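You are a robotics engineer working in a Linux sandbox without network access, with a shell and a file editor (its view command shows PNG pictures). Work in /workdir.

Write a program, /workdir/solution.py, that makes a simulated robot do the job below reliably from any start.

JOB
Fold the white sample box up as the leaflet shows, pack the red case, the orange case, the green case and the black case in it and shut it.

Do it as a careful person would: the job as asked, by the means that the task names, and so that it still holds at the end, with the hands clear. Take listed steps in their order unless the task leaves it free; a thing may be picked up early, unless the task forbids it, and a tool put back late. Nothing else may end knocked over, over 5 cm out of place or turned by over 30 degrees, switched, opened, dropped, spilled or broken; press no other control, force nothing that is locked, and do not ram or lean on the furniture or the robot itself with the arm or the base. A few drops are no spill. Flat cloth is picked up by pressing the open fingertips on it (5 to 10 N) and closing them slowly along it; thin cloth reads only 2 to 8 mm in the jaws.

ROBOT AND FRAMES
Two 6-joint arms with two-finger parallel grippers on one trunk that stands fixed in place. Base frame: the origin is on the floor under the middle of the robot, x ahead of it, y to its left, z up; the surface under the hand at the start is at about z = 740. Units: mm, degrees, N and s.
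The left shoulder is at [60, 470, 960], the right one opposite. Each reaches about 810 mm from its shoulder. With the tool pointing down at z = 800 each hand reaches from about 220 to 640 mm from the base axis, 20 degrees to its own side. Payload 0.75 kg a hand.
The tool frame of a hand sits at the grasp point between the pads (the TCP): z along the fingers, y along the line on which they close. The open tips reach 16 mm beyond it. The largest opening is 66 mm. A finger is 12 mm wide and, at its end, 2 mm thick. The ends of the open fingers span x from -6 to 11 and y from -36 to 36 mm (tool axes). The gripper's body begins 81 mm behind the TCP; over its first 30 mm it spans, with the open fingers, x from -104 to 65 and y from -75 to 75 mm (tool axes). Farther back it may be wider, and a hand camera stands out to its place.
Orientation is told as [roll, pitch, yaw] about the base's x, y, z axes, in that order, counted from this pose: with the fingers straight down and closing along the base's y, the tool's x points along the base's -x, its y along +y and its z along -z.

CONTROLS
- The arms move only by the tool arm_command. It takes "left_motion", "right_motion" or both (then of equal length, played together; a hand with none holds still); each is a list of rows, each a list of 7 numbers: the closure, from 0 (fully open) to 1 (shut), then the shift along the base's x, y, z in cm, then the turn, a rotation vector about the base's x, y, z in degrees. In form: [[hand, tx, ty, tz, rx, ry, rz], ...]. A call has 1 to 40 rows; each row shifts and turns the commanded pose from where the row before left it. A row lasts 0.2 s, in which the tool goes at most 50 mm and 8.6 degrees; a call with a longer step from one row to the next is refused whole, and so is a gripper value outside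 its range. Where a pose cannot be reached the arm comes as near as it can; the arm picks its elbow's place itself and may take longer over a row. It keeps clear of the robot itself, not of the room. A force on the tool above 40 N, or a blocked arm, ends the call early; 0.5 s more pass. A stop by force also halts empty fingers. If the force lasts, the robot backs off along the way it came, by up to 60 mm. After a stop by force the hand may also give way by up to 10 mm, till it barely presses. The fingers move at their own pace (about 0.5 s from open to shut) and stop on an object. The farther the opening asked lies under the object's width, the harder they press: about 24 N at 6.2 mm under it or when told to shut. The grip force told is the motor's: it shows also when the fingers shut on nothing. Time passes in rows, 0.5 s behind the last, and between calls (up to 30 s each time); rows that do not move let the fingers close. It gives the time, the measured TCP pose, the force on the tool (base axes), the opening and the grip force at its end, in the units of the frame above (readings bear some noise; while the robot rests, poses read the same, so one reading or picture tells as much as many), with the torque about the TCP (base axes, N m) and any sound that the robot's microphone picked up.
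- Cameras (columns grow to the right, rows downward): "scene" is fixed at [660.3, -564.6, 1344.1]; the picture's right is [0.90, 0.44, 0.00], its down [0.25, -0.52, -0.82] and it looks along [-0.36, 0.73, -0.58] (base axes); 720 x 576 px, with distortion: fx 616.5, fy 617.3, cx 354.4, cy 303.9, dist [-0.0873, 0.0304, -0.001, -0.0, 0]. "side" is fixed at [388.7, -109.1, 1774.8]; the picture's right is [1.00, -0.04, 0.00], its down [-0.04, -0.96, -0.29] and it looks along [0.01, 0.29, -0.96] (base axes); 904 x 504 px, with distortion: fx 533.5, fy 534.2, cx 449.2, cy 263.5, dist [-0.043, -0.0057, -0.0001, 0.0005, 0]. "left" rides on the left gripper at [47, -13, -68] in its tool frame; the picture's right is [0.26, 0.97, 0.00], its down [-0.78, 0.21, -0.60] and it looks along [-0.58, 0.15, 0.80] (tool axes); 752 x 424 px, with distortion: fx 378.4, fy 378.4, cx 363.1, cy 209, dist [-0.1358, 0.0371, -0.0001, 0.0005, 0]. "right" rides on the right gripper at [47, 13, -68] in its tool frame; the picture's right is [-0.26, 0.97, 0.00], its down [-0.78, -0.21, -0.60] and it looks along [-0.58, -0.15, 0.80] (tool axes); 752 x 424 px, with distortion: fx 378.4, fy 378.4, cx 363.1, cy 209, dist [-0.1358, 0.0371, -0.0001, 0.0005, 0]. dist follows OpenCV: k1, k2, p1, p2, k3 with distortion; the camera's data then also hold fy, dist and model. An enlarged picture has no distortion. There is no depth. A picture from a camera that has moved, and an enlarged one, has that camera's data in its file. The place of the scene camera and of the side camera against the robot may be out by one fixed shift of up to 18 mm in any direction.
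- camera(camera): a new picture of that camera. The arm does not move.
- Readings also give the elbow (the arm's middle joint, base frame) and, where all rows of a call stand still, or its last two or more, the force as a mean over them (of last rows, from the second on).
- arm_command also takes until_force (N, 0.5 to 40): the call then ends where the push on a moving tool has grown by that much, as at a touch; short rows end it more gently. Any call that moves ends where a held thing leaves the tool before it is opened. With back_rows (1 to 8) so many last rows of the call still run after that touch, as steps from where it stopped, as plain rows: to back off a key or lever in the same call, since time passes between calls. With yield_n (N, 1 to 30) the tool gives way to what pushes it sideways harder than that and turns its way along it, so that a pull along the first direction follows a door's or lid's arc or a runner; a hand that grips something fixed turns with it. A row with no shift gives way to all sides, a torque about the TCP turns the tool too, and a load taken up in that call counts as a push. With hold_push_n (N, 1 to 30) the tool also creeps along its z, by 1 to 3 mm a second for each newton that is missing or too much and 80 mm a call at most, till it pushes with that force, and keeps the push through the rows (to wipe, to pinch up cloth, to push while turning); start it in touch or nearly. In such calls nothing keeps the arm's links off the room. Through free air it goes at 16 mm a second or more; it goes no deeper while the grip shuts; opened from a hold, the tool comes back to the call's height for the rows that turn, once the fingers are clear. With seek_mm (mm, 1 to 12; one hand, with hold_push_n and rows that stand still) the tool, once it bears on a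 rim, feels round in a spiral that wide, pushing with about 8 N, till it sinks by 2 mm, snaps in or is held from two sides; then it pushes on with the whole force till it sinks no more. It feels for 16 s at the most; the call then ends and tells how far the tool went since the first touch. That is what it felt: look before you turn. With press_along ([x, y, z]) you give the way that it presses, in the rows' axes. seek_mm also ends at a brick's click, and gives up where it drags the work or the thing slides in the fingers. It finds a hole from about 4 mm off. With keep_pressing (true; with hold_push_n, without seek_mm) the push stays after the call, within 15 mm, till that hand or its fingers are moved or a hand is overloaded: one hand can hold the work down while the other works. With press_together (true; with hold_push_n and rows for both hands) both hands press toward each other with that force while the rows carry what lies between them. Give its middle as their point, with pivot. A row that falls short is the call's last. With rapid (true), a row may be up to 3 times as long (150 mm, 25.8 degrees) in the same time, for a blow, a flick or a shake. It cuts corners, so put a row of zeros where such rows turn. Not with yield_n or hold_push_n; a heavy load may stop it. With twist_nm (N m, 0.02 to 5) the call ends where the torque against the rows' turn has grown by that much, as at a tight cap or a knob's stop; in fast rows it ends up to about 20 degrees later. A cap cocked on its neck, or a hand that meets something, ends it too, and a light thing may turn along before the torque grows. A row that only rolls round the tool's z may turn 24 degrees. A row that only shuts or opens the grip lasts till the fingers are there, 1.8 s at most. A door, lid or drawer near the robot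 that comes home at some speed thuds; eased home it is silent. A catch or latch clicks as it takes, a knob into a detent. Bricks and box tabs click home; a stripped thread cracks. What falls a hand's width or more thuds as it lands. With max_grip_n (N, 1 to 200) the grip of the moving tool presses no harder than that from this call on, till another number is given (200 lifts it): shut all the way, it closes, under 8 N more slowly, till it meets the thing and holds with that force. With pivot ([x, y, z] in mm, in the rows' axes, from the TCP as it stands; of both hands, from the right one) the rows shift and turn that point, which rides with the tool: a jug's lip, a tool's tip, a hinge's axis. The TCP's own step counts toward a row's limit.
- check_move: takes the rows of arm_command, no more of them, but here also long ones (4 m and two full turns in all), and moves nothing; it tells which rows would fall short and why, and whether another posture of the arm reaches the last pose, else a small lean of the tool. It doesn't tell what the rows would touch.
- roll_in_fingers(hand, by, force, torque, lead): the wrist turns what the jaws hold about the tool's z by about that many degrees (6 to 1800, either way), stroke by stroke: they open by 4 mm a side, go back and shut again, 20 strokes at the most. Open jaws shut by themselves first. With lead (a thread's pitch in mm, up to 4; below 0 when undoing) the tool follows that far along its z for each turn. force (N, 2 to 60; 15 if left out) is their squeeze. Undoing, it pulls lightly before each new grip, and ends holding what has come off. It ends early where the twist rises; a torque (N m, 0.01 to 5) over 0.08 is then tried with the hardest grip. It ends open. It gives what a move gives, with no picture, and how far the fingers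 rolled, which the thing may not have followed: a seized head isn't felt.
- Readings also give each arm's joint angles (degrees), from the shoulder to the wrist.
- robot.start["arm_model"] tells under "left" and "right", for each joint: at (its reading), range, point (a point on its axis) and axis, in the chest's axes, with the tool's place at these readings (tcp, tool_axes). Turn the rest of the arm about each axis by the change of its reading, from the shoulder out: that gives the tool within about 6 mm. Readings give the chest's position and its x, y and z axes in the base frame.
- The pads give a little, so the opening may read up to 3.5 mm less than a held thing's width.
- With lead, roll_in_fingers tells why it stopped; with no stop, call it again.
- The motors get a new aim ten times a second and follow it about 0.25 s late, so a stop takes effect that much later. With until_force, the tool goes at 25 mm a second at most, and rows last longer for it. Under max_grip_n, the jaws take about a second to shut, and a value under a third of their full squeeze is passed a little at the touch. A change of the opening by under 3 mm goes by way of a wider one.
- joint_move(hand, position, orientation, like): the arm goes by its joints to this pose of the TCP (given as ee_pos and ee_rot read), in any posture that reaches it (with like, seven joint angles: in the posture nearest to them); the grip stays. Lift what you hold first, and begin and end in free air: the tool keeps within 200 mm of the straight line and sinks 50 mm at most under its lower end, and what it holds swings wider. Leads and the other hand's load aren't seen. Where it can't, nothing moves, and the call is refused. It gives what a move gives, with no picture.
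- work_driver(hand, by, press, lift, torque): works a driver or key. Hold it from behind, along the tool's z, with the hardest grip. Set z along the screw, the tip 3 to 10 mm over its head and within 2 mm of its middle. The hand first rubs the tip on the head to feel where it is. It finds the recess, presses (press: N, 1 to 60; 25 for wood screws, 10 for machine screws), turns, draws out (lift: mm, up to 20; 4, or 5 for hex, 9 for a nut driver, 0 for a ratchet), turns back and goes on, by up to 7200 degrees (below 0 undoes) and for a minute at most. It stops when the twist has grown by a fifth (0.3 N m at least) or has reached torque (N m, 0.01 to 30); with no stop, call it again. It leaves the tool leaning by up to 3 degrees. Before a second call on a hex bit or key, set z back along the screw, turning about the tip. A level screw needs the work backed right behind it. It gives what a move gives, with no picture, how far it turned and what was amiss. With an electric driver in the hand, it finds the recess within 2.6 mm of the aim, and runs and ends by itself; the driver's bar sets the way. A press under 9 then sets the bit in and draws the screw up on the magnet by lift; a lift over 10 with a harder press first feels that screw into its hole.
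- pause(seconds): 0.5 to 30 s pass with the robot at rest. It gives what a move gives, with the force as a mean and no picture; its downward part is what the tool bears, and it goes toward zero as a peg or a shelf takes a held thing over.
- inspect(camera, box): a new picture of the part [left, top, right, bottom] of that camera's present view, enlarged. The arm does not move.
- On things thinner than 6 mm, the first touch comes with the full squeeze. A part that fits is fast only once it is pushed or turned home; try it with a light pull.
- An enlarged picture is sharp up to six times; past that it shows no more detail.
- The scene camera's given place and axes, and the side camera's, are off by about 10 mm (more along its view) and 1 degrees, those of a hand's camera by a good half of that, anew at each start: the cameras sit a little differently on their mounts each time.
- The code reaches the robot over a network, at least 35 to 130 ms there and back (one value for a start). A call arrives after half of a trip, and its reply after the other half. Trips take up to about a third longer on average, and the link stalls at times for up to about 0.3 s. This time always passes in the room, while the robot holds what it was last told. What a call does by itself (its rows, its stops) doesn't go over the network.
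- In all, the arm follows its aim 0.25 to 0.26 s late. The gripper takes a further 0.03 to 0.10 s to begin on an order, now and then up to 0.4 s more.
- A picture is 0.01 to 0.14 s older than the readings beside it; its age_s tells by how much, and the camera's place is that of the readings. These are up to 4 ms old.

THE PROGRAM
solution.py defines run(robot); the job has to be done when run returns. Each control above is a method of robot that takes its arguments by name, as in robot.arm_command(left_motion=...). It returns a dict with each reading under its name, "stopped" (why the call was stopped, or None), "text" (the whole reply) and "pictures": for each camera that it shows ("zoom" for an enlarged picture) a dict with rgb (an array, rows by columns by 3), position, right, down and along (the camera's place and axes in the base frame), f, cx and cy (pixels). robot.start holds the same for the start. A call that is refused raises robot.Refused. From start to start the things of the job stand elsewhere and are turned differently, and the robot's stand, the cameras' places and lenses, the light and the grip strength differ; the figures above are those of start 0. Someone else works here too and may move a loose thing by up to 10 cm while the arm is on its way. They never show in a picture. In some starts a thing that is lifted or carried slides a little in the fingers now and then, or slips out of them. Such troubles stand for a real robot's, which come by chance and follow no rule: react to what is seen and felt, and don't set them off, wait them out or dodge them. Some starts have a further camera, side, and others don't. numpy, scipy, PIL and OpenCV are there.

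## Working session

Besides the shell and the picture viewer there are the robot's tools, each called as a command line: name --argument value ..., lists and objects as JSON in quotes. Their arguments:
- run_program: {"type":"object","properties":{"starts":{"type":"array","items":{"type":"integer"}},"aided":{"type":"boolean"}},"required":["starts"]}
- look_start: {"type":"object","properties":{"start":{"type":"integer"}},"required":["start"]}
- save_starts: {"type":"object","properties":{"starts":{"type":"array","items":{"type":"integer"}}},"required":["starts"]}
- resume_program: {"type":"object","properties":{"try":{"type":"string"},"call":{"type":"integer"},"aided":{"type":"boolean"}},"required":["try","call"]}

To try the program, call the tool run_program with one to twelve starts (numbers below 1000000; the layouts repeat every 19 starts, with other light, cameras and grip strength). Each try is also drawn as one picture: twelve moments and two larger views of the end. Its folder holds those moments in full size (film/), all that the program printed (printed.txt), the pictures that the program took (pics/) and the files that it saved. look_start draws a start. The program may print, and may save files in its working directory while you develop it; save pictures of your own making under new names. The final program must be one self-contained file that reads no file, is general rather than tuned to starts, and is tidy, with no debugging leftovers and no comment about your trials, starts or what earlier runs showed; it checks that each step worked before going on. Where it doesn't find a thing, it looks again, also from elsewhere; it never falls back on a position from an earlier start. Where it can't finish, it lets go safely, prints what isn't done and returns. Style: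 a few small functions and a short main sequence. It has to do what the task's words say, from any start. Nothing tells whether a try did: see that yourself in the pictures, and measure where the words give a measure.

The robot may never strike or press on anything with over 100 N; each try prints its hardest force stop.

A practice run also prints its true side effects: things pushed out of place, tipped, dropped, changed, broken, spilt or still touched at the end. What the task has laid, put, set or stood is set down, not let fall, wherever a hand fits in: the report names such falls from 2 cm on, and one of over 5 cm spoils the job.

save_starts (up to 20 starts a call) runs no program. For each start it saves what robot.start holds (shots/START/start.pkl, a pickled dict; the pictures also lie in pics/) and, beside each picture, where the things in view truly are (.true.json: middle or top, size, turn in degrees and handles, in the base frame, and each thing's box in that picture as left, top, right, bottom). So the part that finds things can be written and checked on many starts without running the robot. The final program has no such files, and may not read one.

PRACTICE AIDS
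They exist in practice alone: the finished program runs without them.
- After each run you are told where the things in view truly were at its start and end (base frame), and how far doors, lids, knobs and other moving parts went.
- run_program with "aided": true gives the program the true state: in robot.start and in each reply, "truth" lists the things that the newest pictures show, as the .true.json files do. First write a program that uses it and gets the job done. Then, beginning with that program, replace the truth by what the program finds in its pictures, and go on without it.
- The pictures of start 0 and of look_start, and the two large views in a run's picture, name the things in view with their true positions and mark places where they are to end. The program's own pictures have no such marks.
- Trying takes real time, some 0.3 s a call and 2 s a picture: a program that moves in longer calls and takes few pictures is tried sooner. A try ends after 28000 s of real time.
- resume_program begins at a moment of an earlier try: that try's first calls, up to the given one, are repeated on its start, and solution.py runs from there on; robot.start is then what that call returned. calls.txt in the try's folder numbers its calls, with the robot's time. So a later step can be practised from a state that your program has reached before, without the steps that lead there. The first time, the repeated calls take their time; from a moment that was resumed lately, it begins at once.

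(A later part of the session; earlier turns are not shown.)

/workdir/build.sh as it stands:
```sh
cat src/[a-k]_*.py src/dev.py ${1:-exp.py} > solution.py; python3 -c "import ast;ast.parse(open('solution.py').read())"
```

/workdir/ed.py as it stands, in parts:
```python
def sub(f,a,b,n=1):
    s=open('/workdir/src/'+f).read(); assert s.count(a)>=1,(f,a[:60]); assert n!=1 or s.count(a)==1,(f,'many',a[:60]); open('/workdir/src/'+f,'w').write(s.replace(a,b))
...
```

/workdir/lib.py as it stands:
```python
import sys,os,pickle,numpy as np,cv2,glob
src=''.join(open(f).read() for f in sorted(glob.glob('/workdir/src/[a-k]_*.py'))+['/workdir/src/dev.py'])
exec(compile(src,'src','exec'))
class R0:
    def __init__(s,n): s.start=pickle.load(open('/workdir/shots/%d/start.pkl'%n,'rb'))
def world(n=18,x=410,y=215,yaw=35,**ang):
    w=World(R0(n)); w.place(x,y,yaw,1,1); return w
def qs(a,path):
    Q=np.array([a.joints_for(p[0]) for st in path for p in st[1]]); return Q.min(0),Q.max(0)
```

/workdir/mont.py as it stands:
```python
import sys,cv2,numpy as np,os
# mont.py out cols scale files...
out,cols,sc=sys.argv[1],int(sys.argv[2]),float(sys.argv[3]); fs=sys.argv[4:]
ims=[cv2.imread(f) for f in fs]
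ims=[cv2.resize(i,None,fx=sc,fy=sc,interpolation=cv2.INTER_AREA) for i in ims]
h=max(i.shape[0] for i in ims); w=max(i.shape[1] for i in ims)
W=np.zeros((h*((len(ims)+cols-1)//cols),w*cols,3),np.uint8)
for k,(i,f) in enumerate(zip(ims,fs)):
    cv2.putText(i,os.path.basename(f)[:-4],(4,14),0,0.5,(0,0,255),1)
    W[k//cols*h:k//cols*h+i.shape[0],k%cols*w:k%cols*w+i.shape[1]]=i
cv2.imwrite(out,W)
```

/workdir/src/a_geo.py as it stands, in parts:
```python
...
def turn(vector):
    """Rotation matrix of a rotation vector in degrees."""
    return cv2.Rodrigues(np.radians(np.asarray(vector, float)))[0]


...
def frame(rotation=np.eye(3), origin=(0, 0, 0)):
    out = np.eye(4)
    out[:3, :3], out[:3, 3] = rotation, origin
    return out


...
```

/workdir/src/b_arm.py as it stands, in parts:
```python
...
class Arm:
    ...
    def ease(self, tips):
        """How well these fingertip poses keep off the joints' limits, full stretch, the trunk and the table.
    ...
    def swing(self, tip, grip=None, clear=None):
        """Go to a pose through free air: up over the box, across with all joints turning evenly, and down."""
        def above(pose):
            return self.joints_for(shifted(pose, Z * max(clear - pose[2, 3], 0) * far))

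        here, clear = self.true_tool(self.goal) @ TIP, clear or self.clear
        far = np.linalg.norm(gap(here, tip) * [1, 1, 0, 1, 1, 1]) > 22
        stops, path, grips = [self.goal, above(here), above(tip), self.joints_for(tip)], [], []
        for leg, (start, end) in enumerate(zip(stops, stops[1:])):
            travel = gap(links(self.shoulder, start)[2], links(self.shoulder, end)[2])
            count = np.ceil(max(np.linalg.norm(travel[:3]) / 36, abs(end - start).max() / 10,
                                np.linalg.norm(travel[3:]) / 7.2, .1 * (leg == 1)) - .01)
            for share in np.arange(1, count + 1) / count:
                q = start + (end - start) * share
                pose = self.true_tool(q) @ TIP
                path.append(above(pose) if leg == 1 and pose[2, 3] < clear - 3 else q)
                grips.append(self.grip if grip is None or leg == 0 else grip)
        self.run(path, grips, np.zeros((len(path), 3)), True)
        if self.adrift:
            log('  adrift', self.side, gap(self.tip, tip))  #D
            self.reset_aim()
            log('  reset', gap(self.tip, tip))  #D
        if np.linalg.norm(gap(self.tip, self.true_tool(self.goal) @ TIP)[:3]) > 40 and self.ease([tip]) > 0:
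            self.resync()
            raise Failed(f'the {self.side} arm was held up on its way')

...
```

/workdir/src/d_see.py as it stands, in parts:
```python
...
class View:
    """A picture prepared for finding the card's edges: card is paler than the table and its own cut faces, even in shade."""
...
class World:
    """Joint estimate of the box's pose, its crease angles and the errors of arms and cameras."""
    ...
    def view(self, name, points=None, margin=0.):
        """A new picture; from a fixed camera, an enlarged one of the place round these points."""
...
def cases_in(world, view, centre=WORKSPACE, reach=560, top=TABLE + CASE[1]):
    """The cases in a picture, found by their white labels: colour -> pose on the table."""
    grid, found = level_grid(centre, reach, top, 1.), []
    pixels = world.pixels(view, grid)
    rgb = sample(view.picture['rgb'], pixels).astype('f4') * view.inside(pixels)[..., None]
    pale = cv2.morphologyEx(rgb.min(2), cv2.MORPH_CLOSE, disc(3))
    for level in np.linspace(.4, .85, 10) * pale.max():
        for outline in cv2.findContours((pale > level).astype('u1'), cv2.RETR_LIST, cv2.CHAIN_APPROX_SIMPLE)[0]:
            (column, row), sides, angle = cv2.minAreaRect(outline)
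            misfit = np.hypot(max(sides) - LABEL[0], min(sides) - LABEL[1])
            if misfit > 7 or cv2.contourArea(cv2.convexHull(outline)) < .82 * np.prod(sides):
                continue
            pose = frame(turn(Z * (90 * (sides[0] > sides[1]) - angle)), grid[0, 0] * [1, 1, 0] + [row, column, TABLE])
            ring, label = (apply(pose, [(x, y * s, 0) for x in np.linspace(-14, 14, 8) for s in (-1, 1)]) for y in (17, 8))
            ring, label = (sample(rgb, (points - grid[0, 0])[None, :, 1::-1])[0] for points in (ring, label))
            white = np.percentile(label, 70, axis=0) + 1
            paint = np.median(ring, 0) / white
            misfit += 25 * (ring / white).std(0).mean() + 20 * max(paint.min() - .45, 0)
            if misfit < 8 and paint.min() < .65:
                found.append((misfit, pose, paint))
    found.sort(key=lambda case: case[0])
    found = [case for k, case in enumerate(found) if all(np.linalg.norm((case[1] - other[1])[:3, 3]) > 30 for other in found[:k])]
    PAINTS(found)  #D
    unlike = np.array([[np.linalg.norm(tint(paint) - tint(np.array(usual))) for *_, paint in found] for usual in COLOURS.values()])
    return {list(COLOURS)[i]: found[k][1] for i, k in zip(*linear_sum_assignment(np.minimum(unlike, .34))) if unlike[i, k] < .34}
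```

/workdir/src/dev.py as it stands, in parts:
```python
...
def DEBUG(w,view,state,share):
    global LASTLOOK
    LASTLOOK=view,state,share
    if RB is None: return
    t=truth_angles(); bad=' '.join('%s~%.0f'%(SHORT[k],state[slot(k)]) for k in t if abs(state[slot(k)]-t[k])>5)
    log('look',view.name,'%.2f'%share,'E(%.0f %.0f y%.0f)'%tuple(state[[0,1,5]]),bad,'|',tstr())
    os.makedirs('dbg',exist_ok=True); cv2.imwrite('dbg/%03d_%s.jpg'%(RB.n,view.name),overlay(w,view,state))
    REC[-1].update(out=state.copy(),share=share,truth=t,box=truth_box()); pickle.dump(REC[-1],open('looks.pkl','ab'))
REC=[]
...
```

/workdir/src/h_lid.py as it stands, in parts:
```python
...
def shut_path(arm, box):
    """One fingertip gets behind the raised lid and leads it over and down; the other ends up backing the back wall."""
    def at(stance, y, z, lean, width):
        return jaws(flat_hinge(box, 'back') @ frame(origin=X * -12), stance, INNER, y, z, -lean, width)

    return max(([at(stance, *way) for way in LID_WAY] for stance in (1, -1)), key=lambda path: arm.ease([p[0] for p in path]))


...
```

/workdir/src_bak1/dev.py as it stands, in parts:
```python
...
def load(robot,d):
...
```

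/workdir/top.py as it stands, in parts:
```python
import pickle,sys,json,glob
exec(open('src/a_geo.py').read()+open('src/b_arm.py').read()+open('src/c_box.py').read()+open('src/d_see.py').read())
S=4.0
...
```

```bash
cd /workdir && cat src/e_fold.py
```

```text
# ---------------------------------------------------------------- folding
# A stance is the way round (1 or -1) that a hand stands on a crease.
# A path is a list of stages; a stage is a speed and a list of (fingertip pose, opening, downward push).
INNER, MIDDLE, OUTER = -1, 0, 1


def hinge(frames, name):
    """Frame on a panel's crease: x along it, y toward the panel when flat, z up from its parent."""
    point, axis = crease(name)
    return frames[NAMES.index(PANELS[name][0])] @ frame(np.array([axis, np.cross(Z, axis), Z]).T, point)


def jaws(place, stance, finger, y, z, roll, width, push=0., order=None, shove=0.):
    """Waypoint with one fingertip at (y, z) of a hinge frame; a positive roll raises the outer finger."""
    rotation = turn(X * roll) @ hand_pose(Z, -Z, Y * stance)[:3, :3]
    middle = np.array([0, y, z]) - finger * width / 2 * np.array([0, cos(roll), sin(roll)])
    return place @ frame(rotation, middle), width if order is None else order, -push * Z - shove * place[:3, 1]


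def perform(arm, path, **options):
    for speed, points in path:
        poses, widths, pushes = zip(*points)
        if speed:
            arm.follow(poses, widths, speed, pushes, free=speed >= 100, **options)
        else:
            arm.swing(poses[0], widths[0])


def opening(length, inside, roll, angle):
    """Opening at which the outer finger touches a flap while the inner one stands this far inside its crease."""
    lead = angle - roll
    at_edge = length * cos(lead) + inside * cos(roll) + HALF * sin(lead) - .1 * (length * sin(lead) - inside * sin(roll))
    at_tip = (HALF + inside * sin(angle) + HALF * cos(angle)) / sin(max(lead, 60))
    return max(at_edge, at_tip) if lead > 70 else at_edge


def stroke_steps(length, rest, inside):
    """Angle of the flap, roll of the hand and opening in a stroke. The flap's edge sticks to the pad until it is
    steep enough to slide up it."""
    height, steps = max(length * sin(rest) - HALF * cos(rest) - HALF, 0), []
    for roll in np.arange(0, 41 if rest < 8 else 49, 4):
        lead = np.degrees(np.arcsin(min((height + inside * sin(roll)) / length, sin(72))))
        steps.append((roll + lead, roll))
    if lead > 58:
        steps += [(angle, min(roll, 150 - .7 * angle)) for angle in np.arange(roll + lead + 6, 95 + 2 * inside, 6)]
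    return [(angle, roll, opening(length, inside, roll, angle)) for angle, roll in steps]


def between(place, stance, inner, outer, push=0., load=0.):
    """Waypoint with the two fingertips at these (y, z) of a hinge frame."""
    span = np.subtract(outer, inner)
    width = min(np.linalg.norm(span), OPEN)
    return jaws(place, stance, INNER, *inner, heading(span), width, push, max(width - load, 0))


def let_go(arm, place, stance, inside, roll, by):
    """Open the fingers round the inner one, so that the flap springs back without dragging the box, and rise."""
    def at(width, z=HALF, push=0., order=None):
        return jaws(place, stance, INNER, -inside, z, roll, min(width, OPEN), push, order)

    widths = np.linspace(arm.width, min(arm.width + by, OPEN), int(by / 5) + 2)
    perform(arm, [(90, [at(widths[0], push=8, order=arm.grip)] + [at(width, push=8) for width in widths[1:]] +
                   [at(widths[-1], 6), jaws(place, stance, INNER, -inside, 60, min(roll, 20), OPEN)])], max_grip_n=200)


def inner_finger(arm, place):
    """Where the inner fingertip stands in a hinge frame."""
    tip = np.linalg.inv(place) @ arm.tip
    return tip[:3, 3] - tip[:3, 1] * np.sign(tip[1, 1]) * arm.width / 2


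def stroke(arm, place, stance, length, rest, peak, hold, knack):
    """One finger holds the card down inside a crease while the other takes the flap by its edge and folds it over."""
    def at(roll, width, order=None, z=HALF, force=None, out=0., shove=0.):
        return jaws(place, stance, INNER, out - inside, z, roll, width, push if force is None else force, order, shove)

    push, out = np.interp(rest, [8, 20, 40], [20, 17, 15]), 5 * (rest > 8)
    bias, shove, squeeze, speed = knack
    inside = min(OPEN - 5 - length * cos(rest) - HALF * sin(rest), length - 3)
    width = stroke_steps(length, rest, inside)[0][2]
    first, start = np.interp(rest, [2, 6, 15], [bias - 170 / width, -120 / width, -.5]), min(width + 10, OPEN)
    perform(arm, [(0, [at(first, OPEN, z=65, force=0, out=out)]),
                  (100, [at(first, OPEN, z=28, force=0, out=out), at(first, start, z=9, force=0)])])
    arm.settle(at(first, start, z=9)[0], 3., 1)
    perform(arm, [(50, [at(first, start, z=1, force=0), at(first, start, force=15)])])
    log('  land', inner_finger(arm, place), 'in %.1f' % inside, arm.force.round())  #D
    place = place @ frame(origin=Z * np.clip(inner_finger(arm, place)[2] - HALF, -3, 3))
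    perform(arm, [(90, [at(first, width, width - 9, shove=shove - 2)] * 2)], max_grip_n=squeeze)
    log('  closed', inner_finger(arm, place), arm.force.round())  #D
    inside -= np.clip(width - arm.width + .5, -3, 6)
    place = place @ frame(origin=Y * (inner_finger(arm, place)[1] + inside))
    log('  held inside %.1f w %.1f sq %.0f' % (inside, arm.width, arm.squeeze))  #D
    steps = [step for step in stroke_steps(length, rest, inside) if step[0] <= peak]
    spare = arm.width - steps[0][2]
    points = [at(roll, width + spare, width + spare - np.interp(angle, [70, 115], [9, 3.2]),
                 shove=np.interp(angle, [25, 55], [shove, 2])) for angle, roll, width in steps]
    points = [(pose, order, force) for (pose, _, force), order in zip(points, np.minimum.accumulate([p[1] for p in points]))]
    gentle = sum(angle < 100 for angle, *_ in steps)
    perform(arm, [(speed, points[1:gentle])], max_grip_n=squeeze)
    if points[gentle:]:
        perform(arm, [(35, points[gentle:])], max_grip_n=200)
    angle, roll, _ = steps[-1]
    log('  part %.0f' % angle, inner_finger(arm, place), 'w %.1f/%.1f sq %.0f' % (arm.width, steps[-1][2], arm.squeeze))  #D
    arm.wait(hold)
    let_go(arm, place, stance, inside, roll, np.interp(angle, [40, 90, 140], [8, 20, 45]))


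def sweep(arm, place, stance, length, rest, goal, hold):
    """Fold a flap that already stands right over, the outer fingertip circling the crease."""
    inner = (-min(length + 4, OPEN - 3 - length * (cos(rest) - .1)), HALF)

    def at(angle, push=14.):
        radius, off = np.interp(angle, [rest, 100, 180], [12, 26, 28]), np.interp(angle, [rest, 100], [12, 2])
        return between(place, stance, inner, radius * np.array([cos(angle), sin(angle)]) +
                       off * np.array([sin(angle), -cos(angle)]), push)

    def open_at(z, push=0., wide=0.):
        return jaws(place, stance, INNER, inner[0] + wide, z, 1, OPEN, push)

    perform(arm, [(0, [open_at(75, wide=9)]), (100, [open_at(28, wide=9), open_at(9, wide=1)]), (40, [open_at(1), open_at(1, 13)]),
                  (55, [at(angle) for angle in np.linspace(rest + 10, goal, 14)])])
    log('  sweep', inner_finger(arm, place), arm.width, arm.squeeze, 'd %.0f' % inner[0])  #D
    arm.wait(hold)
    perform(arm, [(90, [at(angle, 9) for angle in np.linspace(goal, 85, 8)] + [jaws(place, stance, INNER, inner[0], 9, 15, OPEN)]),
                  (100, [jaws(place, stance, INNER, inner[0], 70, 10, OPEN)])])


def ray(angle, length):
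    return length * np.array([cos(angle), sin(angle)])


def leaning(point, stance, lean):
    """The waypoint with the hand leaning along the wall, away from the hinge frame's middle."""
    pose, *rest = point
    return pose @ frame(turn(Y * lean * stance), -Z * 5 * abs(sin(lean))), *rest


def raise_path(place, stance, lean, front, slope):
    """The outer pad tilts the inner wall upright; the fingers pinch it and draw the front wall up against the ears."""
    def at(point, roll, width, order=None):
        return leaning(jaws(place @ frame(origin=X * 8), stance, OUTER, *point, roll, width, 0, order), stance, lean)

    angles = np.linspace(min(max(slope - 14, 5), 70), 85, 7)
    tips = [ray(front, 43) + ray(angle, np.interp(angle, [5, 45, 85], [36, 30, 22])) for angle in angles]
    rolls = np.interp(angles, [20, 85], [-30, 0])
    return [at(tips[0] + (26, 70), rolls[0], 48), at(tips[0] + (19, 4), rolls[0], 48), at(tips[0] + (9, 0), rolls[0], 48)] + \
        [at(*way) for way in zip(tips, rolls, np.linspace(48, 20, 7))] + \
        [at(ray(angle, 44) + (1.5, 21), 0, 3, 0) for angle in (front, *np.linspace(front, 100, 8))] + \
        [at((20, 68), 0, 28), at((44, 64), -10, 44), at((52, 105), -10, 44)]


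def roll_path(place, stance, lean, front, slope):
    """The inner finger leads the inner wall over the ears and turns it down, while the outer finger comes down behind
    the front wall and backs it. The last two points loosen and squeeze the doubled wall."""
    start = max(43 * cos(front) + max(47 * cos(slope), 0) + 20, 40)
    high, low, behind = (np.interp(slope, [100, 130], ends) for ends in ((65, 55), (46, 27), (29, 42)))
    ways = [((y, high + up), (y + behind, low + up)) for y, up in ((start + 8, 50), (start, 0), (5, 0), (-17, 0))] + \
        [((-30, 56), (1, min(35, low + 3)), 2), ((-37, 46), (-1, 24), 5), ((-35, 33), (-1, 18), 6),
         ((-30, 20), (0, 13), 6), ((-21, 9), (1, 9), 6), ((-8, 7), (2, 7), 4, 10),
         ((-11, 7), (2, 7), 2), ((-8, 7), (2, 7), 2, 6)]
    return [leaning(between(place @ frame(origin=X * 38), stance, *way), stance, lean) for way in ways]


def press_path(place, stance, lean, middle):
    """Shut fingers press on the wall's top above a tab, leaning away from the other hand."""
    return [(place @ hand_pose((-60, middle - 2, z), (.28, sin(lean), -cos(lean)), X * stance), 0, -push * Z)
            for z, push in ((100, 0), (56, 0), (44, 0), (42, 20))]


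def pin_path(place, stance, lean, inside):
    """Shut fingers come down on the bottom and hold it, leaning away from the other hand."""
    return [leaning(jaws(place @ frame(origin=X * -16), stance, MIDDLE, -inside, z, 30, 10, push), stance, -lean)
            for z, push in ((85, 0), (11, 0), (2, 0), (3, 15))]


def tuck_path(place, stance, lean, *_):
    """Shut fingers stand before the front wall as a stop, rise over the lid's flap, push it in and lead it down."""
    return [jaws(place @ frame(origin=X * 12), stance, MIDDLE, y, z, -lean, 0) for y, z in
            ((45, 90), (20, 22), (4.5, 22), (36, 45), (36, 95), (11, 92), (-3, 80), (-12, 73), (-17.5, 70),
             (-16.5, 60), (-15.5, 51), (20, 88), (60, 120))]


EAR_SWEEPS = [  # the standing finger's place; angles of the ear, and the other finger's reach, distance and roll at each
    ((22, 32), (-8, 130), (15, 37), (21, 2), (5, 5)),
    ((59, 22), (55, 95, 125, 148), (37, 38, 38, 38), (15, 7, 5, 4), (3, 12, 24, 28))]


def ear_path(box, name, plan, start, goal, stance):
    """One finger stands on the bottom inside a corner while the other sweeps the ear round and back."""
    def at(angle, z=HALF, push=14., wide=0.):
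        reach, off, roll = (np.interp(angle, angles, column) for column in columns)
        places = stand, ray(angle - 90, reach) - ray(angle, off)
        a, b = ((np.array([86.5, 65.7]) - p) * np.sign(PANELS[name][1]) for p in places)
        place = box @ frame(turn(Z * (heading(b - a) - 90)), np.r_[a, 0])
        return jaws(place, stance, INNER, wide, z, roll, min(np.linalg.norm(b - a) / cos(roll) + wide, OPEN), push)

    (stand, angles, *columns), end = plan, goal - 81
    return [(0, [at(start, 70, 0, 13)]), (100, [at(start, 22, 0, 13), at(start, 8, 0, 2)]), (50, [at(start, 1, 0), at(start)]),
            (80, [at(angle, push=np.interp(angle, [100, 140], [14, 11]))
                  for angle in np.r_[np.linspace(start, goal, 16), [goal] * 15 * (goal > 140)]]),
            (110, [at(angle, push=11) for angle in np.linspace(goal, end, 10)] + [at(end, 5, 0), at(end, 70, 0)])]
```

```bash
cd /workdir && export OMP_NUM_THREADS=1 OPENBLAS_NUM_THREADS=1; grep -E 'station|sought' /tmp/mock0/log.txt | cut -c1-300; (G='ERR|FAIL|END' timeout 200 python3 mock.py 1 | tail -8) & (G='ERR|FAIL|END' timeout 200 python3 mock.py 2 | tail -8); wait; python3 - <<'E'
import json
for t in json.load(open('/workdir/shots/0/pics/000_side.true.json'))['things']:
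    if 'case' in t['name']: print(t['name'],t.get('centre'),t.get('yaw'))
E
```

```text
[22 36s] station [380. 240.] {'red': array([426. , -49.2]), 'orange': array([612.6,  80.3]), 'green': array([ 484.5, -156.5]), 'black': array([897.1, 238. ])} [43.1 33.5 23.2] 549
[195 435s] station [380. 160.] 35.0
[323 593s]   sought red True
[351 623s]   sought orange True
[381 660s]   sought green True
Not done: could not shut the lid (the lid does not stay shut), so the later steps are left undone too.
[643 1181s] STEP FAILED the lid does not stay shut
[648 1187s] END
Not done: could not shut the lid (the lid does not stay shut), so the later steps are left undone too.
[702 1246s] STEP FAILED the lid does not stay shut
[707 1252s] END
case [430.0, -50.0, 748.0] 120.0
case [616.0, 78.0, 748.0] -78.0
case [488.0, -157.0, 748.0] 27.0
case [350.0, 34.0, 748.0] 108.0
```

```bash
cd /workdir && cat t31.py; python3 mont.py v/m.png 2 1 shots/0/pics/000_scene.png shots/0/pics/000_side.png
```

```text
from lib import *
import json,lib
crops=[]
for n in map(int,sys.argv[1:]):
    r=R0(n); w=World(r); o=[]
    for c,p in r.start['pictures'].items():
        T=json.load(open('shots/%d/pics/000_%s.true.json'%(n,c)))['things']; H,Wd=p['rgb'].shape[:2]
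        cs=[t for t in T if t['name']=='case' and 'box' in t and t['box'][0]>2 and t['box'][1]>2 and t['box'][2]<Wd-3 and t['box'][3]<H-3]
        if c in('scene','side'):
            t=[x for x in T if x['name']=='white sample box']
            if t:
                B=frame(turn(Z*t[0]['yaw']),t[0]['centre']); f=lambda P:sample(cv2.blur(p['rgb'],(3,3)),project(p,camera_pose(p),apply(B,P))[None])[0].astype(float)
                a=f([(x,y,0) for x in(-50,0,50) for y in (-100,0,100,200)]); b=f([(x,y,0) for x in(-175,175) for y in (-100,0,100,200)]+[(0,-200,0)])
                o.append('[%.2f/%.2f]'%(np.median(a[:,2]/a[:,0]),np.percentile(b[:,2]/b[:,0],25)))
        if not cs: continue
        got=cases_in(w,View(c,p)); miss=[t for t in cs if not any(np.linalg.norm(g[:2,3]-t['centre'][:2])<45 for g in got.values())]
        o.append('%s %d/%d'%(c,len(cs)-len(miss),len(cs))+(' '+str([(round(f[0],1),(f[2]*100).round().astype(int).tolist()) for f in lib.LASTP if f[2].max()<.4]) if miss or n==92 else ''))
        for t in miss:
            l,tp,rt,b=t['box']; cx,cy,h=(l+rt)//2,(tp+b)//2,max(rt-l,b-tp)
            im=cv2.resize(cv2.getRectSubPix(p['rgb'],(h+10,h+10),(cx,cy)),(120,120))[...,::-1].copy(); cv2.putText(im,'%d %s'%(n,c),(0,12),0,.4,(0,255,255)); crops.append(im)
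    print(n,*o)
crops+=[crops[0]*0]*(-len(crops)%12); cv2.imwrite('v/m.png',np.vstack([np.hstack(crops[i:i+12]) for i in range(0,len(crops),12)]))
```

View /workdir/v/m.png

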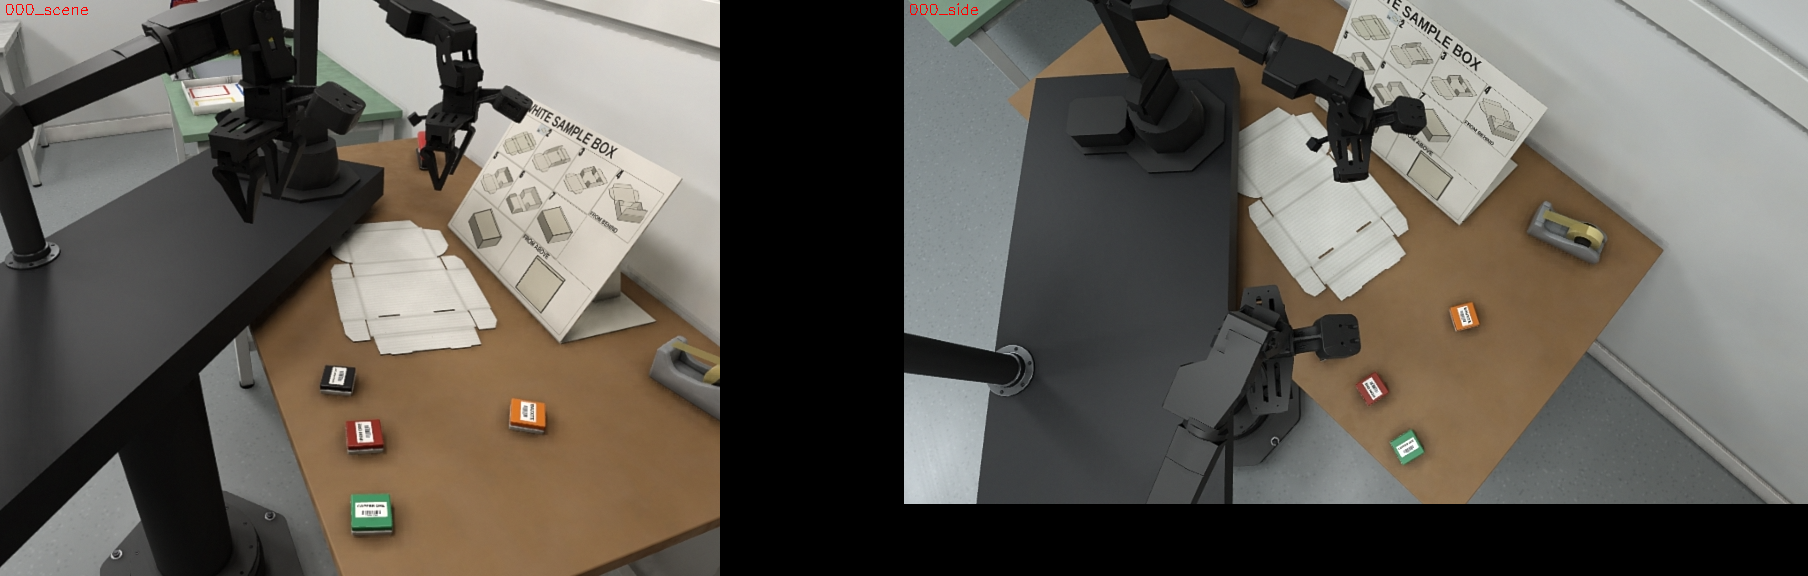

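```bash
cd /workdir && export OMP_NUM_THREADS=1 OPENBLAS_NUM_THREADS=1; cat lib.py | head -20; cat > t34.py <<'E'
from lib import *
import json,lib
far=[]
for n in map(int,sys.argv[1:]):
    r=R0(n); w=World(r); o=[]
    allc=[t for c in r.start['pictures'] for t in json.load(open('shots/%d/pics/000_%s.true.json'%(n,c)))['things'] if t['name']=='case']
    far+=[min(np.hypot(t['centre'][0]-60,t['centre'][1]-s*470) for s in(1,-1)) for t in allc]
    for c,p in r.start['pictures'].items():
        got=cases_in(w,View(c,p))
        for k,g in got.items():
            f=[f for f in lib.LASTP if f[1] is g][0]
            ok=any(np.linalg.norm(g[:2,3]-t['centre'][:2])<45 for t in allc)
            if not ok: print(n,c,k,'FALSE',g[:2,3],round(f[0],1),(f[2]*100).round(),f[3:])
            else: o.append(round(f[0],1))
    print(n,'max true misfit',max(o))
print(max(far))
E
(timeout 280 python3 t34.py $(seq 0 18) > /tmp/a.txt) & timeout 280 python3 t34.py $(seq 75 94) > /tmp/b.txt; wait; grep -h FALSE /tmp/a.txt /tmp/b.txt; grep -hv FALSE /tmp/a.txt /tmp/b.txt | awk '{printf "%s ",$NF}'
```

```text
import sys,os,pickle,numpy as np,cv2,glob
src=''.join(open(f).read() for f in sorted(glob.glob('/workdir/src/[a-k]_*.py'))+['/workdir/src/dev.py'])
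exec(compile(src,'src','exec'))
class R0:
    def __init__(s,n): s.start=pickle.load(open('/workdir/shots/%d/start.pkl'%n,'rb'))
def world(n=18,x=410,y=215,yaw=35,**ang):
    w=World(R0(n)); w.place(x,y,yaw,1,1); return w
def qs(a,path):
    Q=np.array([a.joints_for(p[0]) for st in path for p in st[1]]); return Q.min(0),Q.max(0)
0 side black FALSE [897.1 238. ] 4.6 [56. 53. 50.] ()
5 right green FALSE [ 625.1 -238.9] 6.8 [29. 65. 45.] ()
13 left black FALSE [ 426.2 -212. ] 3.0 [23. 20. 18.] ()
75 left orange FALSE [ 513.6 -112.6] 3.6 [102.  63.  26.] ()
81 scene red FALSE [422.4  97.8] 4.1 [84. 54. 51.] ()
81 scene orange FALSE [524.   43.6] 4.4 [100.  76.  52.] ()
81 scene black FALSE [317.3  57.9] 3.4 [37. 35. 34.] ()
81 right red FALSE [503.1  35.2] 5.9 [80. 31. 24.] ()
81 right orange FALSE [606.4 -24.1] 3.0 [103.  71.  35.] ()
81 right green FALSE [ 645.3 -251.2] 6.8 [41. 77. 56.] ()
82 scene black FALSE [ 271.5 -342. ] 2.7 [22. 19. 19.] ()
88 scene green FALSE [525.9 154.3] 3.3 [30. 61. 44.] ()
3.2 6.3 8.0 3.2 3.5 4.4 6.1 4.3 3.7 5.5 3.3 6.5 3.6 4.5 3.7 6.0 4.3 6.5 4.1 693.4154598795732 3.3 3.5 3.1 3.3 5.8 4.9 4.3 5.2 3.9 3.3 3.1 5.1 3.4 3.4 6.0 3.4 5.6 3.2 4.0 7.6 693.4154598795732 
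```

```bash
cd /workdir && ls shots/81/pics; python3 - <<'E'
import json,pickle
S=pickle.load(open('/workdir/shots/81/start.pkl','rb'))
for c,p in S['pictures'].items():
    print(c,{k:v for k,v in p.items() if k!='rgb'})
    for t in json.load(open('/workdir/shots/81/pics/000_%s.true.json'%c))['things']:
        if ':' not in t['name']: print('  ',t['name'],t.get('centre'),t.get('yaw'),t.get('box'))
E
python3 mont.py v/m.png 2 1 shots/81/pics/000_*.png
```

```text
000_left.json
000_left.png
000_left.true.json
000_right.json
000_right.png
000_right.true.json
000_scene.json
000_scene.png
000_scene.true.json
000_side.json
000_side.png
000_side.true.json
scene {'position': array([1090.1, -133.5, 1347.8]), 'right': array([0.327, 0.945, 0.   ]), 'down': array([ 0.5446, -0.1885, -0.8172]), 'along': array([-0.7723,  0.2672, -0.5763]), 'f': 661.3, 'cx': 354.4, 'cy': 303.9, 'fy': 662.1, 'dist': array([-0.0873,  0.0304, -0.001 , -0.    ,  0.    ]), 'model': 'radial', 'age_s': 0.033}
   white sample box [326.0, 283.0, 741.0] 58.0 [390, 256, 506, 317]
   case [464.0, 71.0, 748.0] -120.0 [335, 347, 375, 380]
   white sample box inside None 58.0 None
   case [562.0, 18.0, 748.0] 98.0 [317, 401, 365, 444]
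   case [601.0, -194.0, 748.0] -54.0 [143, 464, 203, 518]
   case [363.0, 31.0, 748.0] -172.0 [287, 310, 327, 344]
   white sample box front wall [403.0, 235.0, 741.0] None [384, 302, 503, 336]
   white sample box wall top [424.0, 222.0, 741.0] None [386, 319, 499, 337]
   white sample box left front ear [348.0, 142.0, 741.0] None [361, 298, 389, 323]
   white sample box inner wall [445.0, 209.0, 741.0] None [383, 321, 499, 356]
   white sample box left side [269.0, 191.0, 741.0] None [364, 255, 405, 302]
   white sample box right front ear [462.0, 326.0, 741.0] None [502, 316, 529, 342]
   white sample box right side [383.0, 375.0, 741.0] None [502, 270, 531, 321]
   white sample box back wall [249.0, 331.0, 741.0] None [405, 244, 507, 269]
   white sample box left back ear [192.0, 239.0, 741.0] None [381, 240, 407, 257]
   white sample box right back ear [306.0, 422.0, 741.0] None [508, 255, 530, 272]
right {'position': array([ 233.3,  -60.1, 1135.3]), 'right': array([ 0.2558,  0.9667, -0.0118]), 'down': array([ 0.7789, -0.1989,  0.5949]), 'along': array([ 0.5727, -0.1613, -0.8037]), 'f': 378.4, 'cx': 363.1, 'cy': 209.0, 'fy': 378.4, 'dist': array([-1.358e-01,  3.710e-02, -1.000e-04,  5.000e-04,  0.000e+00]), 'model': 'radial', 'age_s': 0.031}
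   white sample box [326.0, 283.0, 741.0] 58.0 [581, -19, 757, 121]
   case [464.0, 71.0, 748.0] -120.0 [474, 153, 517, 201]
   white sample box inside None 58.0 None
   case [562.0, 18.0, 748.0] 98.0 [440, 228, 481, 268]
   case [601.0, -194.0, 748.0] -54.0 [292, 273, 337, 312]
   case [363.0, 31.0, 748.0] -172.0 [439, 74, 490, 129]
   white sample box front wall [403.0, 235.0, 741.0] None [562, 58, 690, 132]
   white sample box wall top [424.0, 222.0, 741.0] None [564, 97, 618, 123]
   white sample box left front ear [348.0, 142.0, 741.0] None [537, 40, 589, 103]
   white sample box inner wall [445.0, 209.0, 741.0] None [555, 101, 601, 121]
   white sample box left side [269.0, 191.0, 741.0] None [554, -21, 638, 60]
   white sample box right front ear [462.0, 326.0, 741.0] None [681, 118, 711, 135]
   white sample box right side [383.0, 375.0, 741.0] None [687, 36, 757, 131]
   white sample box back wall [249.0, 331.0, 741.0] None None
   white sample box left back ear [192.0, 239.0, 741.0] None None
   white sample box right back ear [306.0, 422.0, 741.0] None None
left {'position': array([ 319.3,  186.7, 1067.5]), 'right': array([-0.256 ,  0.9667,  0.0098]), 'down': array([0.7807, 0.2008, 0.5918]), 'along': array([ 0.57  ,  0.1592, -0.806 ]), 'f': 378.4, 'cx': 363.1, 'cy': 209.0, 'fy': 378.4, 'dist': array([-1.358e-01,  3.710e-02, -1.000e-04,  5.000e-04,  0.000e+00]), 'model': 'radial', 'age_s': 0.016}
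   white sample box [326.0, 283.0, 741.0] 58.0 [334, -27, 606, 122]
   case [464.0, 71.0, 748.0] -120.0 [153, 57, 223, 104]
   white sample box inside None 58.0 None
   case [562.0, 18.0, 748.0] 98.0 None
   case [601.0, -194.0, 748.0] -54.0 None
   case [363.0, 31.0, 748.0] -172.0 [101, -20, 170, -2]
   white sample box front wall [403.0, 235.0, 741.0] None [284, -26, 468, 149]
   white sample box wall top [424.0, 222.0, 741.0] None [284, 10, 428, 150]
   white sample box left front ear [348.0, 142.0, 741.0] None [248, -27, 311, 15]
   white sample box inner wall [445.0, 209.0, 741.0] None [255, 16, 423, 174]
   white sample box left side [269.0, 191.0, 741.0] None None
   white sample box right front ear [462.0, 326.0, 741.0] None [425, 117, 495, 174]
   white sample box right side [383.0, 375.0, 741.0] None [467, 5, 622, 149]
   white sample box back wall [249.0, 331.0, 741.0] None [585, -19, 631, 11]
   white sample box left back ear [192.0, 239.0, 741.0] None None
   white sample box right back ear [306.0, 422.0, 741.0] None [596, -18, 669, 53]
side {'position': array([ 288.3,   37.2, 1796.3]), 'right': array([ 0.5421, -0.8403,  0.    ]), 'down': array([-0.8248, -0.5321, -0.1911]), 'along': array([ 0.1605,  0.1036, -0.9816]), 'f': 673.1, 'cx': 449.2, 'cy': 263.5, 'fy': 674.0, 'dist': array([-0.043 , -0.0057, -0.0001,  0.0005,  0.    ]), 'model': 'radial', 'age_s': 0.028}
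   white sample box [326.0, 283.0, 741.0] 58.0 [276, 256, 386, 360]
   case [464.0, 71.0, 748.0] -120.0 [466, 269, 504, 308]
   white sample box inside None 58.0 None
   case [562.0, 18.0, 748.0] 98.0 [527, 235, 565, 274]
   case [601.0, -194.0, 748.0] -54.0 [657, 290, 691, 322]
   case [363.0, 31.0, 748.0] -172.0 [452, 338, 490, 377]
   white sample box front wall [403.0, 235.0, 741.0] None [366, 246, 412, 320]
   white sample box wall top [424.0, 222.0, 741.0] None [383, 248, 415, 307]
   white sample box left front ear [348.0, 142.0, 741.0] None [386, 308, 425, 345]
   white sample box inner wall [445.0, 209.0, 741.0] None [380, 203, 437, 305]
   white sample box left side [269.0, 191.0, 741.0] None [307, 321, 396, 384]
   white sample box right front ear [462.0, 326.0, 741.0] None [349, 193, 365, 200]
   white sample box right side [383.0, 375.0, 741.0] None None
   white sample box back wall [249.0, 331.0, 741.0] None [249, 290, 305, 371]
   white sample box left back ear [192.0, 239.0, 741.0] None [278, 360, 317, 391]
   white sample box right back ear [306.0, 422.0, 741.0] None None
```

View /workdir/v/m.png

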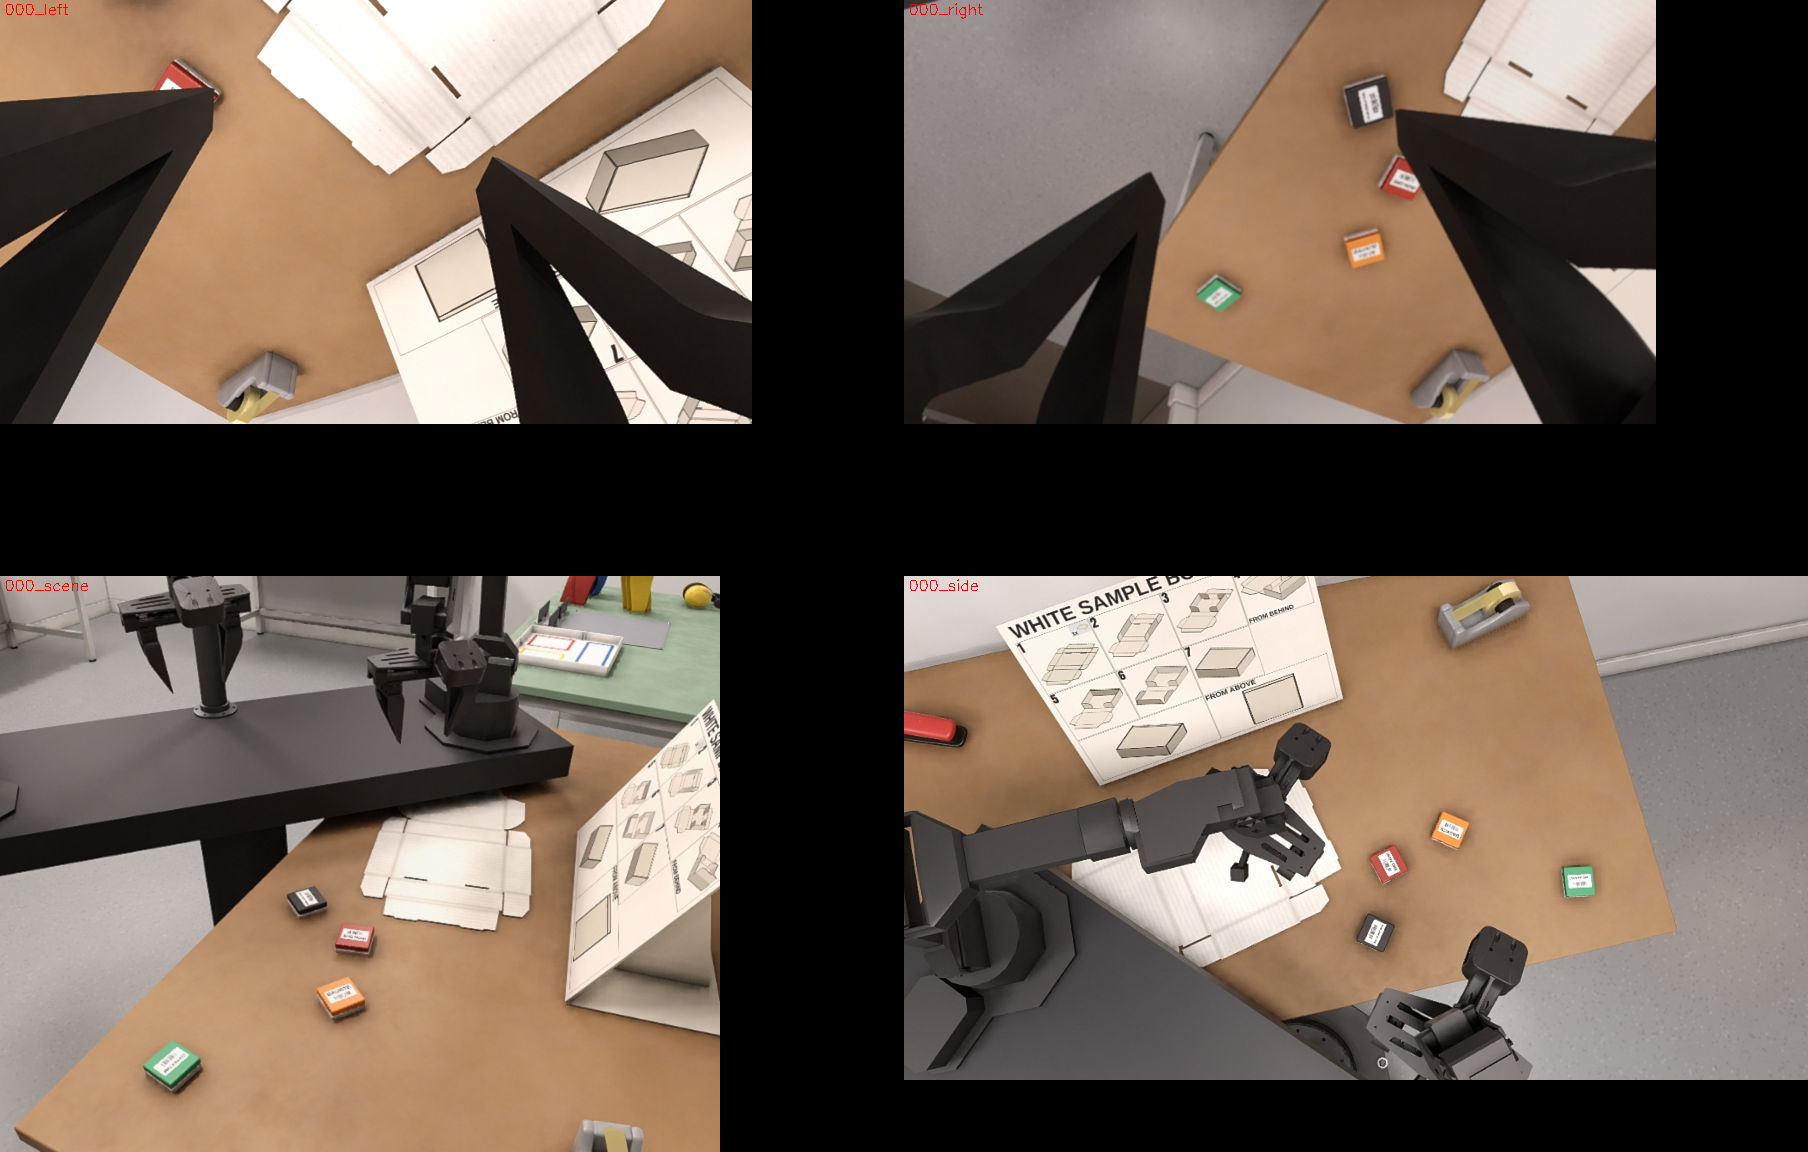

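```bash
cd /workdir && export OMP_NUM_THREADS=1 OPENBLAS_NUM_THREADS=1; python3 - <<'E'
from ed import *
sub('src/d_see.py',"            if misfit < 8 and paint.min() < .65:\n","            near = min(np.linalg.norm((pose[:3, 3] - arm.shoulder)[:2]) for arm in world.arms.values()) < 800\n            if misfit < 8 and paint.min() < .65 and near:\n")
sub('src/dev.py',"    REC[-1].update(","    os.makedirs('raw',exist_ok=True); cv2.imwrite('raw/%03d_%s.jpg'%(view.n,view.name),view.picture['rgb'][...,::-1],[cv2.IMWRITE_JPEG_QUALITY,97,cv2.IMWRITE_JPEG_SAMPLING_FACTOR,cv2.IMWRITE_JPEG_SAMPLING_FACTOR_444])\n    REC[-1].update(")
import cv2; print(cv2.IMWRITE_JPEG_SAMPLING_FACTOR_444)
E
cat ed.py; sh build.sh; G='ERR|FAIL|END' timeout 200 python3 mock.py 0 | tail -5; cat > t35.py <<'E'
from lib import *
w=World(R0(0))
for d in ((0,0,0),(30,0,0),(-30,0,0),(0,-30,0),(0,30,0),(0,0,12),(0,0,-12)):
    B=frame(turn(Z*(4+d[2])),(436+d[0],60+d[1],741.5))
    p=shut_path(w.left,B); print(d,np.array([w.left.ease([q[0]]) for q in p]))
E
python3 t35.py; df -h /workdir | tail -1
```

```text
def sub(f,a,b,n=1):
    s=open('/workdir/src/'+f).read(); assert s.count(a)>=1,(f,a[:60]); assert n!=1 or s.count(a)==1,(f,'many',a[:60]); open('/workdir/src/'+f,'w').write(s.replace(a,b))
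def span(f,a,z,b):
    s=open('/workdir/src/'+f).read(); i=s.index(a); j=s.index(z,i+1) if z else len(s); open('/workdir/src/'+f,'w').write(s[:i]+b+s[j:])
Not done: could not pack the black case (no hand can take the black case), so the later steps are left undone too.
[381 660s] STEP FAILED no hand can take the black case
[388 666s] STEP FAILED no hand can take the black case
[392 669s] END
(0, 0, 0) [39.  34.2 30.2 40.4 38.4 35.4 28.1 28.6 27.  26.7 27.  27.6 26.9]
(30, 0, 0) [46.6 34.2 30.2 43.8 40.5 37.5 28.1 28.6 30.  30.3 30.6 29.5 26.9]
(-30, 0, 0) [29.  29.  30.  30.4 31.5 32.2 28.1 28.1 24.3 23.3 23.6 24.  25.9]
(0, -30, 0) [39.  34.2 30.2 40.3 36.  33.2 28.1 28.3 26.  26.8 27.5 28.3 26.9]
(0, 30, 0) [39.  34.2 30.2 40.4 41.  37.8 28.1 28.6 28.3 27.  27.1 27.3 26.9]
(0, 0, 12) [16.  16.3 19.6 21.5 26.2 24.  24.5 19.6 15.8 16.7 17.6 18.8 22.6]
(0, 0, -12) [42.4 34.2 30.2 38.4 40.4 37.5 28.1 28.6 31.  31.5 30.6 29.5 26.9]
/dev/vda        252G  4.7G   77G   6% /Traceback (most recent call last):
  File "<stdin>", line 2, in <module>
  File "/workdir/ed.py", line 2, in sub
    s=open('/workdir/src/'+f).read(); assert s.count(a)>=1,(f,a[:60]); assert n!=1 or s.count(a)==1,(f,'many',a[:60]); open('/workdir/src/'+f,'w').write(s.replace(a,b))
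      ~~~~^^^^^^^^^^^^^^^^^^^
FileNotFoundError: [Errno 2] No such file or directory: '/workdir/src/src/d_see.py'
```

```bash
cd /workdir && export OMP_NUM_THREADS=1 OPENBLAS_NUM_THREADS=1; python3 - <<'E'
from ed import *
sub('d_see.py',"            if misfit < 8 and paint.min() < .65:\n","            near = min(np.linalg.norm((pose[:3, 3] - arm.shoulder)[:2]) for arm in world.arms.values()) < 800\n            if misfit < 8 and paint.min() < .65 and near:\n")
sub('dev.py',"    REC[-1].update(","    os.makedirs('raw',exist_ok=True); cv2.imwrite('raw/%03d_%s.jpg'%(view.n,view.name),view.picture['rgb'][...,::-1],[cv2.IMWRITE_JPEG_QUALITY,97,cv2.IMWRITE_JPEG_SAMPLING_FACTOR,cv2.IMWRITE_JPEG_SAMPLING_FACTOR_444])\n    REC[-1].update(")
import cv2; print(cv2.IMWRITE_JPEG_SAMPLING_FACTOR_444)
E
sh build.sh; G='ERR|FAIL|END' timeout 200 python3 mock.py 0 | tail -5; cp -r src src_bak12
```

```text
1118481
Not done: could not lock the front wall (the right arm was held up on its way), so the later steps are left undone too.
[216 456s] STEP FAILED the right arm was held up on its way
[235 474s] STEP FAILED the right arm was held up on its way
[241 481s] END
```

```bash
cd /workdir && tail -32 /tmp/mock0/log.txt | cut -c1-220
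```

```text
[160 365s] ear front ear- (55, 149)
[168 385s] fold rim 0 -1
[171 389s]   land [  2.3 -22.7 -12. ] in 13.9 [-1.  0.  0.]
[172 390s]   closed [  3.1 -22.9 -16.8] [-1.  0.  0.]
[172 390s]   held inside 7.9 w 55.0 sq 10
[173 397s]   part 46 [  1.6 -25.6 -19.6] w 47.0/53.0 sq 10
[195 435s] station [400. 180.] 35.0
[195 435s] bring [ 20.  -60.    0.    0.    0.    0.2]
[206 449s]   adrift right [ -2.   -7.3 -14.5  -1.8   1.4  -0.6]
[207 449s]   reset [ -2.   -7.3 -14.5  -1.8   1.4  -0.6]
[209 451s]   adrift right [ -4.3  -3.9 -15.8  -1.7   0.8  -0.1]
[210 451s]   reset [ -4.3  -3.9 -15.8  -1.7   0.8  -0.1]
[212 454s]   adrift right [ -0.7  -7.6 -16.9  -2.3   1.1  -0.2]
[213 454s]   reset [ -0.7  -7.6 -16.9  -2.3   1.1  -0.2]
[215 456s]   adrift right [ -4.6  -5.3 -40.1  -3.6   1.6  -0.1]
[216 456s]   reset [ -4.6  -5.3 -40.1  -3.6   1.6  -0.1]
[216 456s] STEP FAILED the right arm was held up on its way
[221 464s]   adrift right [ 3.5  4.7 20.9 -0.2 -1.7  0.6]
[222 464s]   reset [ 1.   1.4 -6.5 -0.2  1.1  0.6]
[224 464s] station [400. 180.] 35.0
[225 467s]   adrift right [ -2.2  -7.5 -14.5  -1.8   1.4  -0.6]
[226 467s]   reset [ -2.2  -7.5 -14.5  -1.8   1.4  -0.6]
[228 469s]   adrift right [ -4.3  -3.9 -15.8  -1.7   0.8  -0.1]
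[229 469s]   reset [ -4.3  -3.9 -15.8  -1.7   0.8  -0.1]
[231 472s]   adrift right [ -0.7  -7.6 -16.9  -2.3   1.1  -0.2]
[232 472s]   reset [ -0.7  -7.6 -16.9  -2.3   1.1  -0.2]
[234 474s]   adrift right [ -4.6  -5.3 -40.1  -3.6   1.6  -0.1]
[235 474s]   reset [ -4.6  -5.3 -40.1  -3.6   1.6  -0.1]
[235 474s] STEP FAILED the right arm was held up on its way
[240 481s]   adrift right [ 3.5  4.7 20.9 -0.2 -1.7  0.6]
[241 481s]   reset [ 1.   1.4 -6.5 -0.2  1.1  0.6]
[241 481s] END
```

```bash
cd /workdir && export OMP_NUM_THREADS=1 OPENBLAS_NUM_THREADS=1; python3 - <<'E'
from ed import *
sub('b_arm.py',"[:3]) > 40 and self.ease","[:3]) > 55 and self.ease")
E
sh build.sh; G='ERR|FAIL|END' timeout 200 python3 mock.py 0 | tail -5
```

```text
Not done: could not shut the lid (the lid does not stay shut), so the later steps are left undone too.
[642 1161s] STEP FAILED the lid does not stay shut
[647 1167s] END
```

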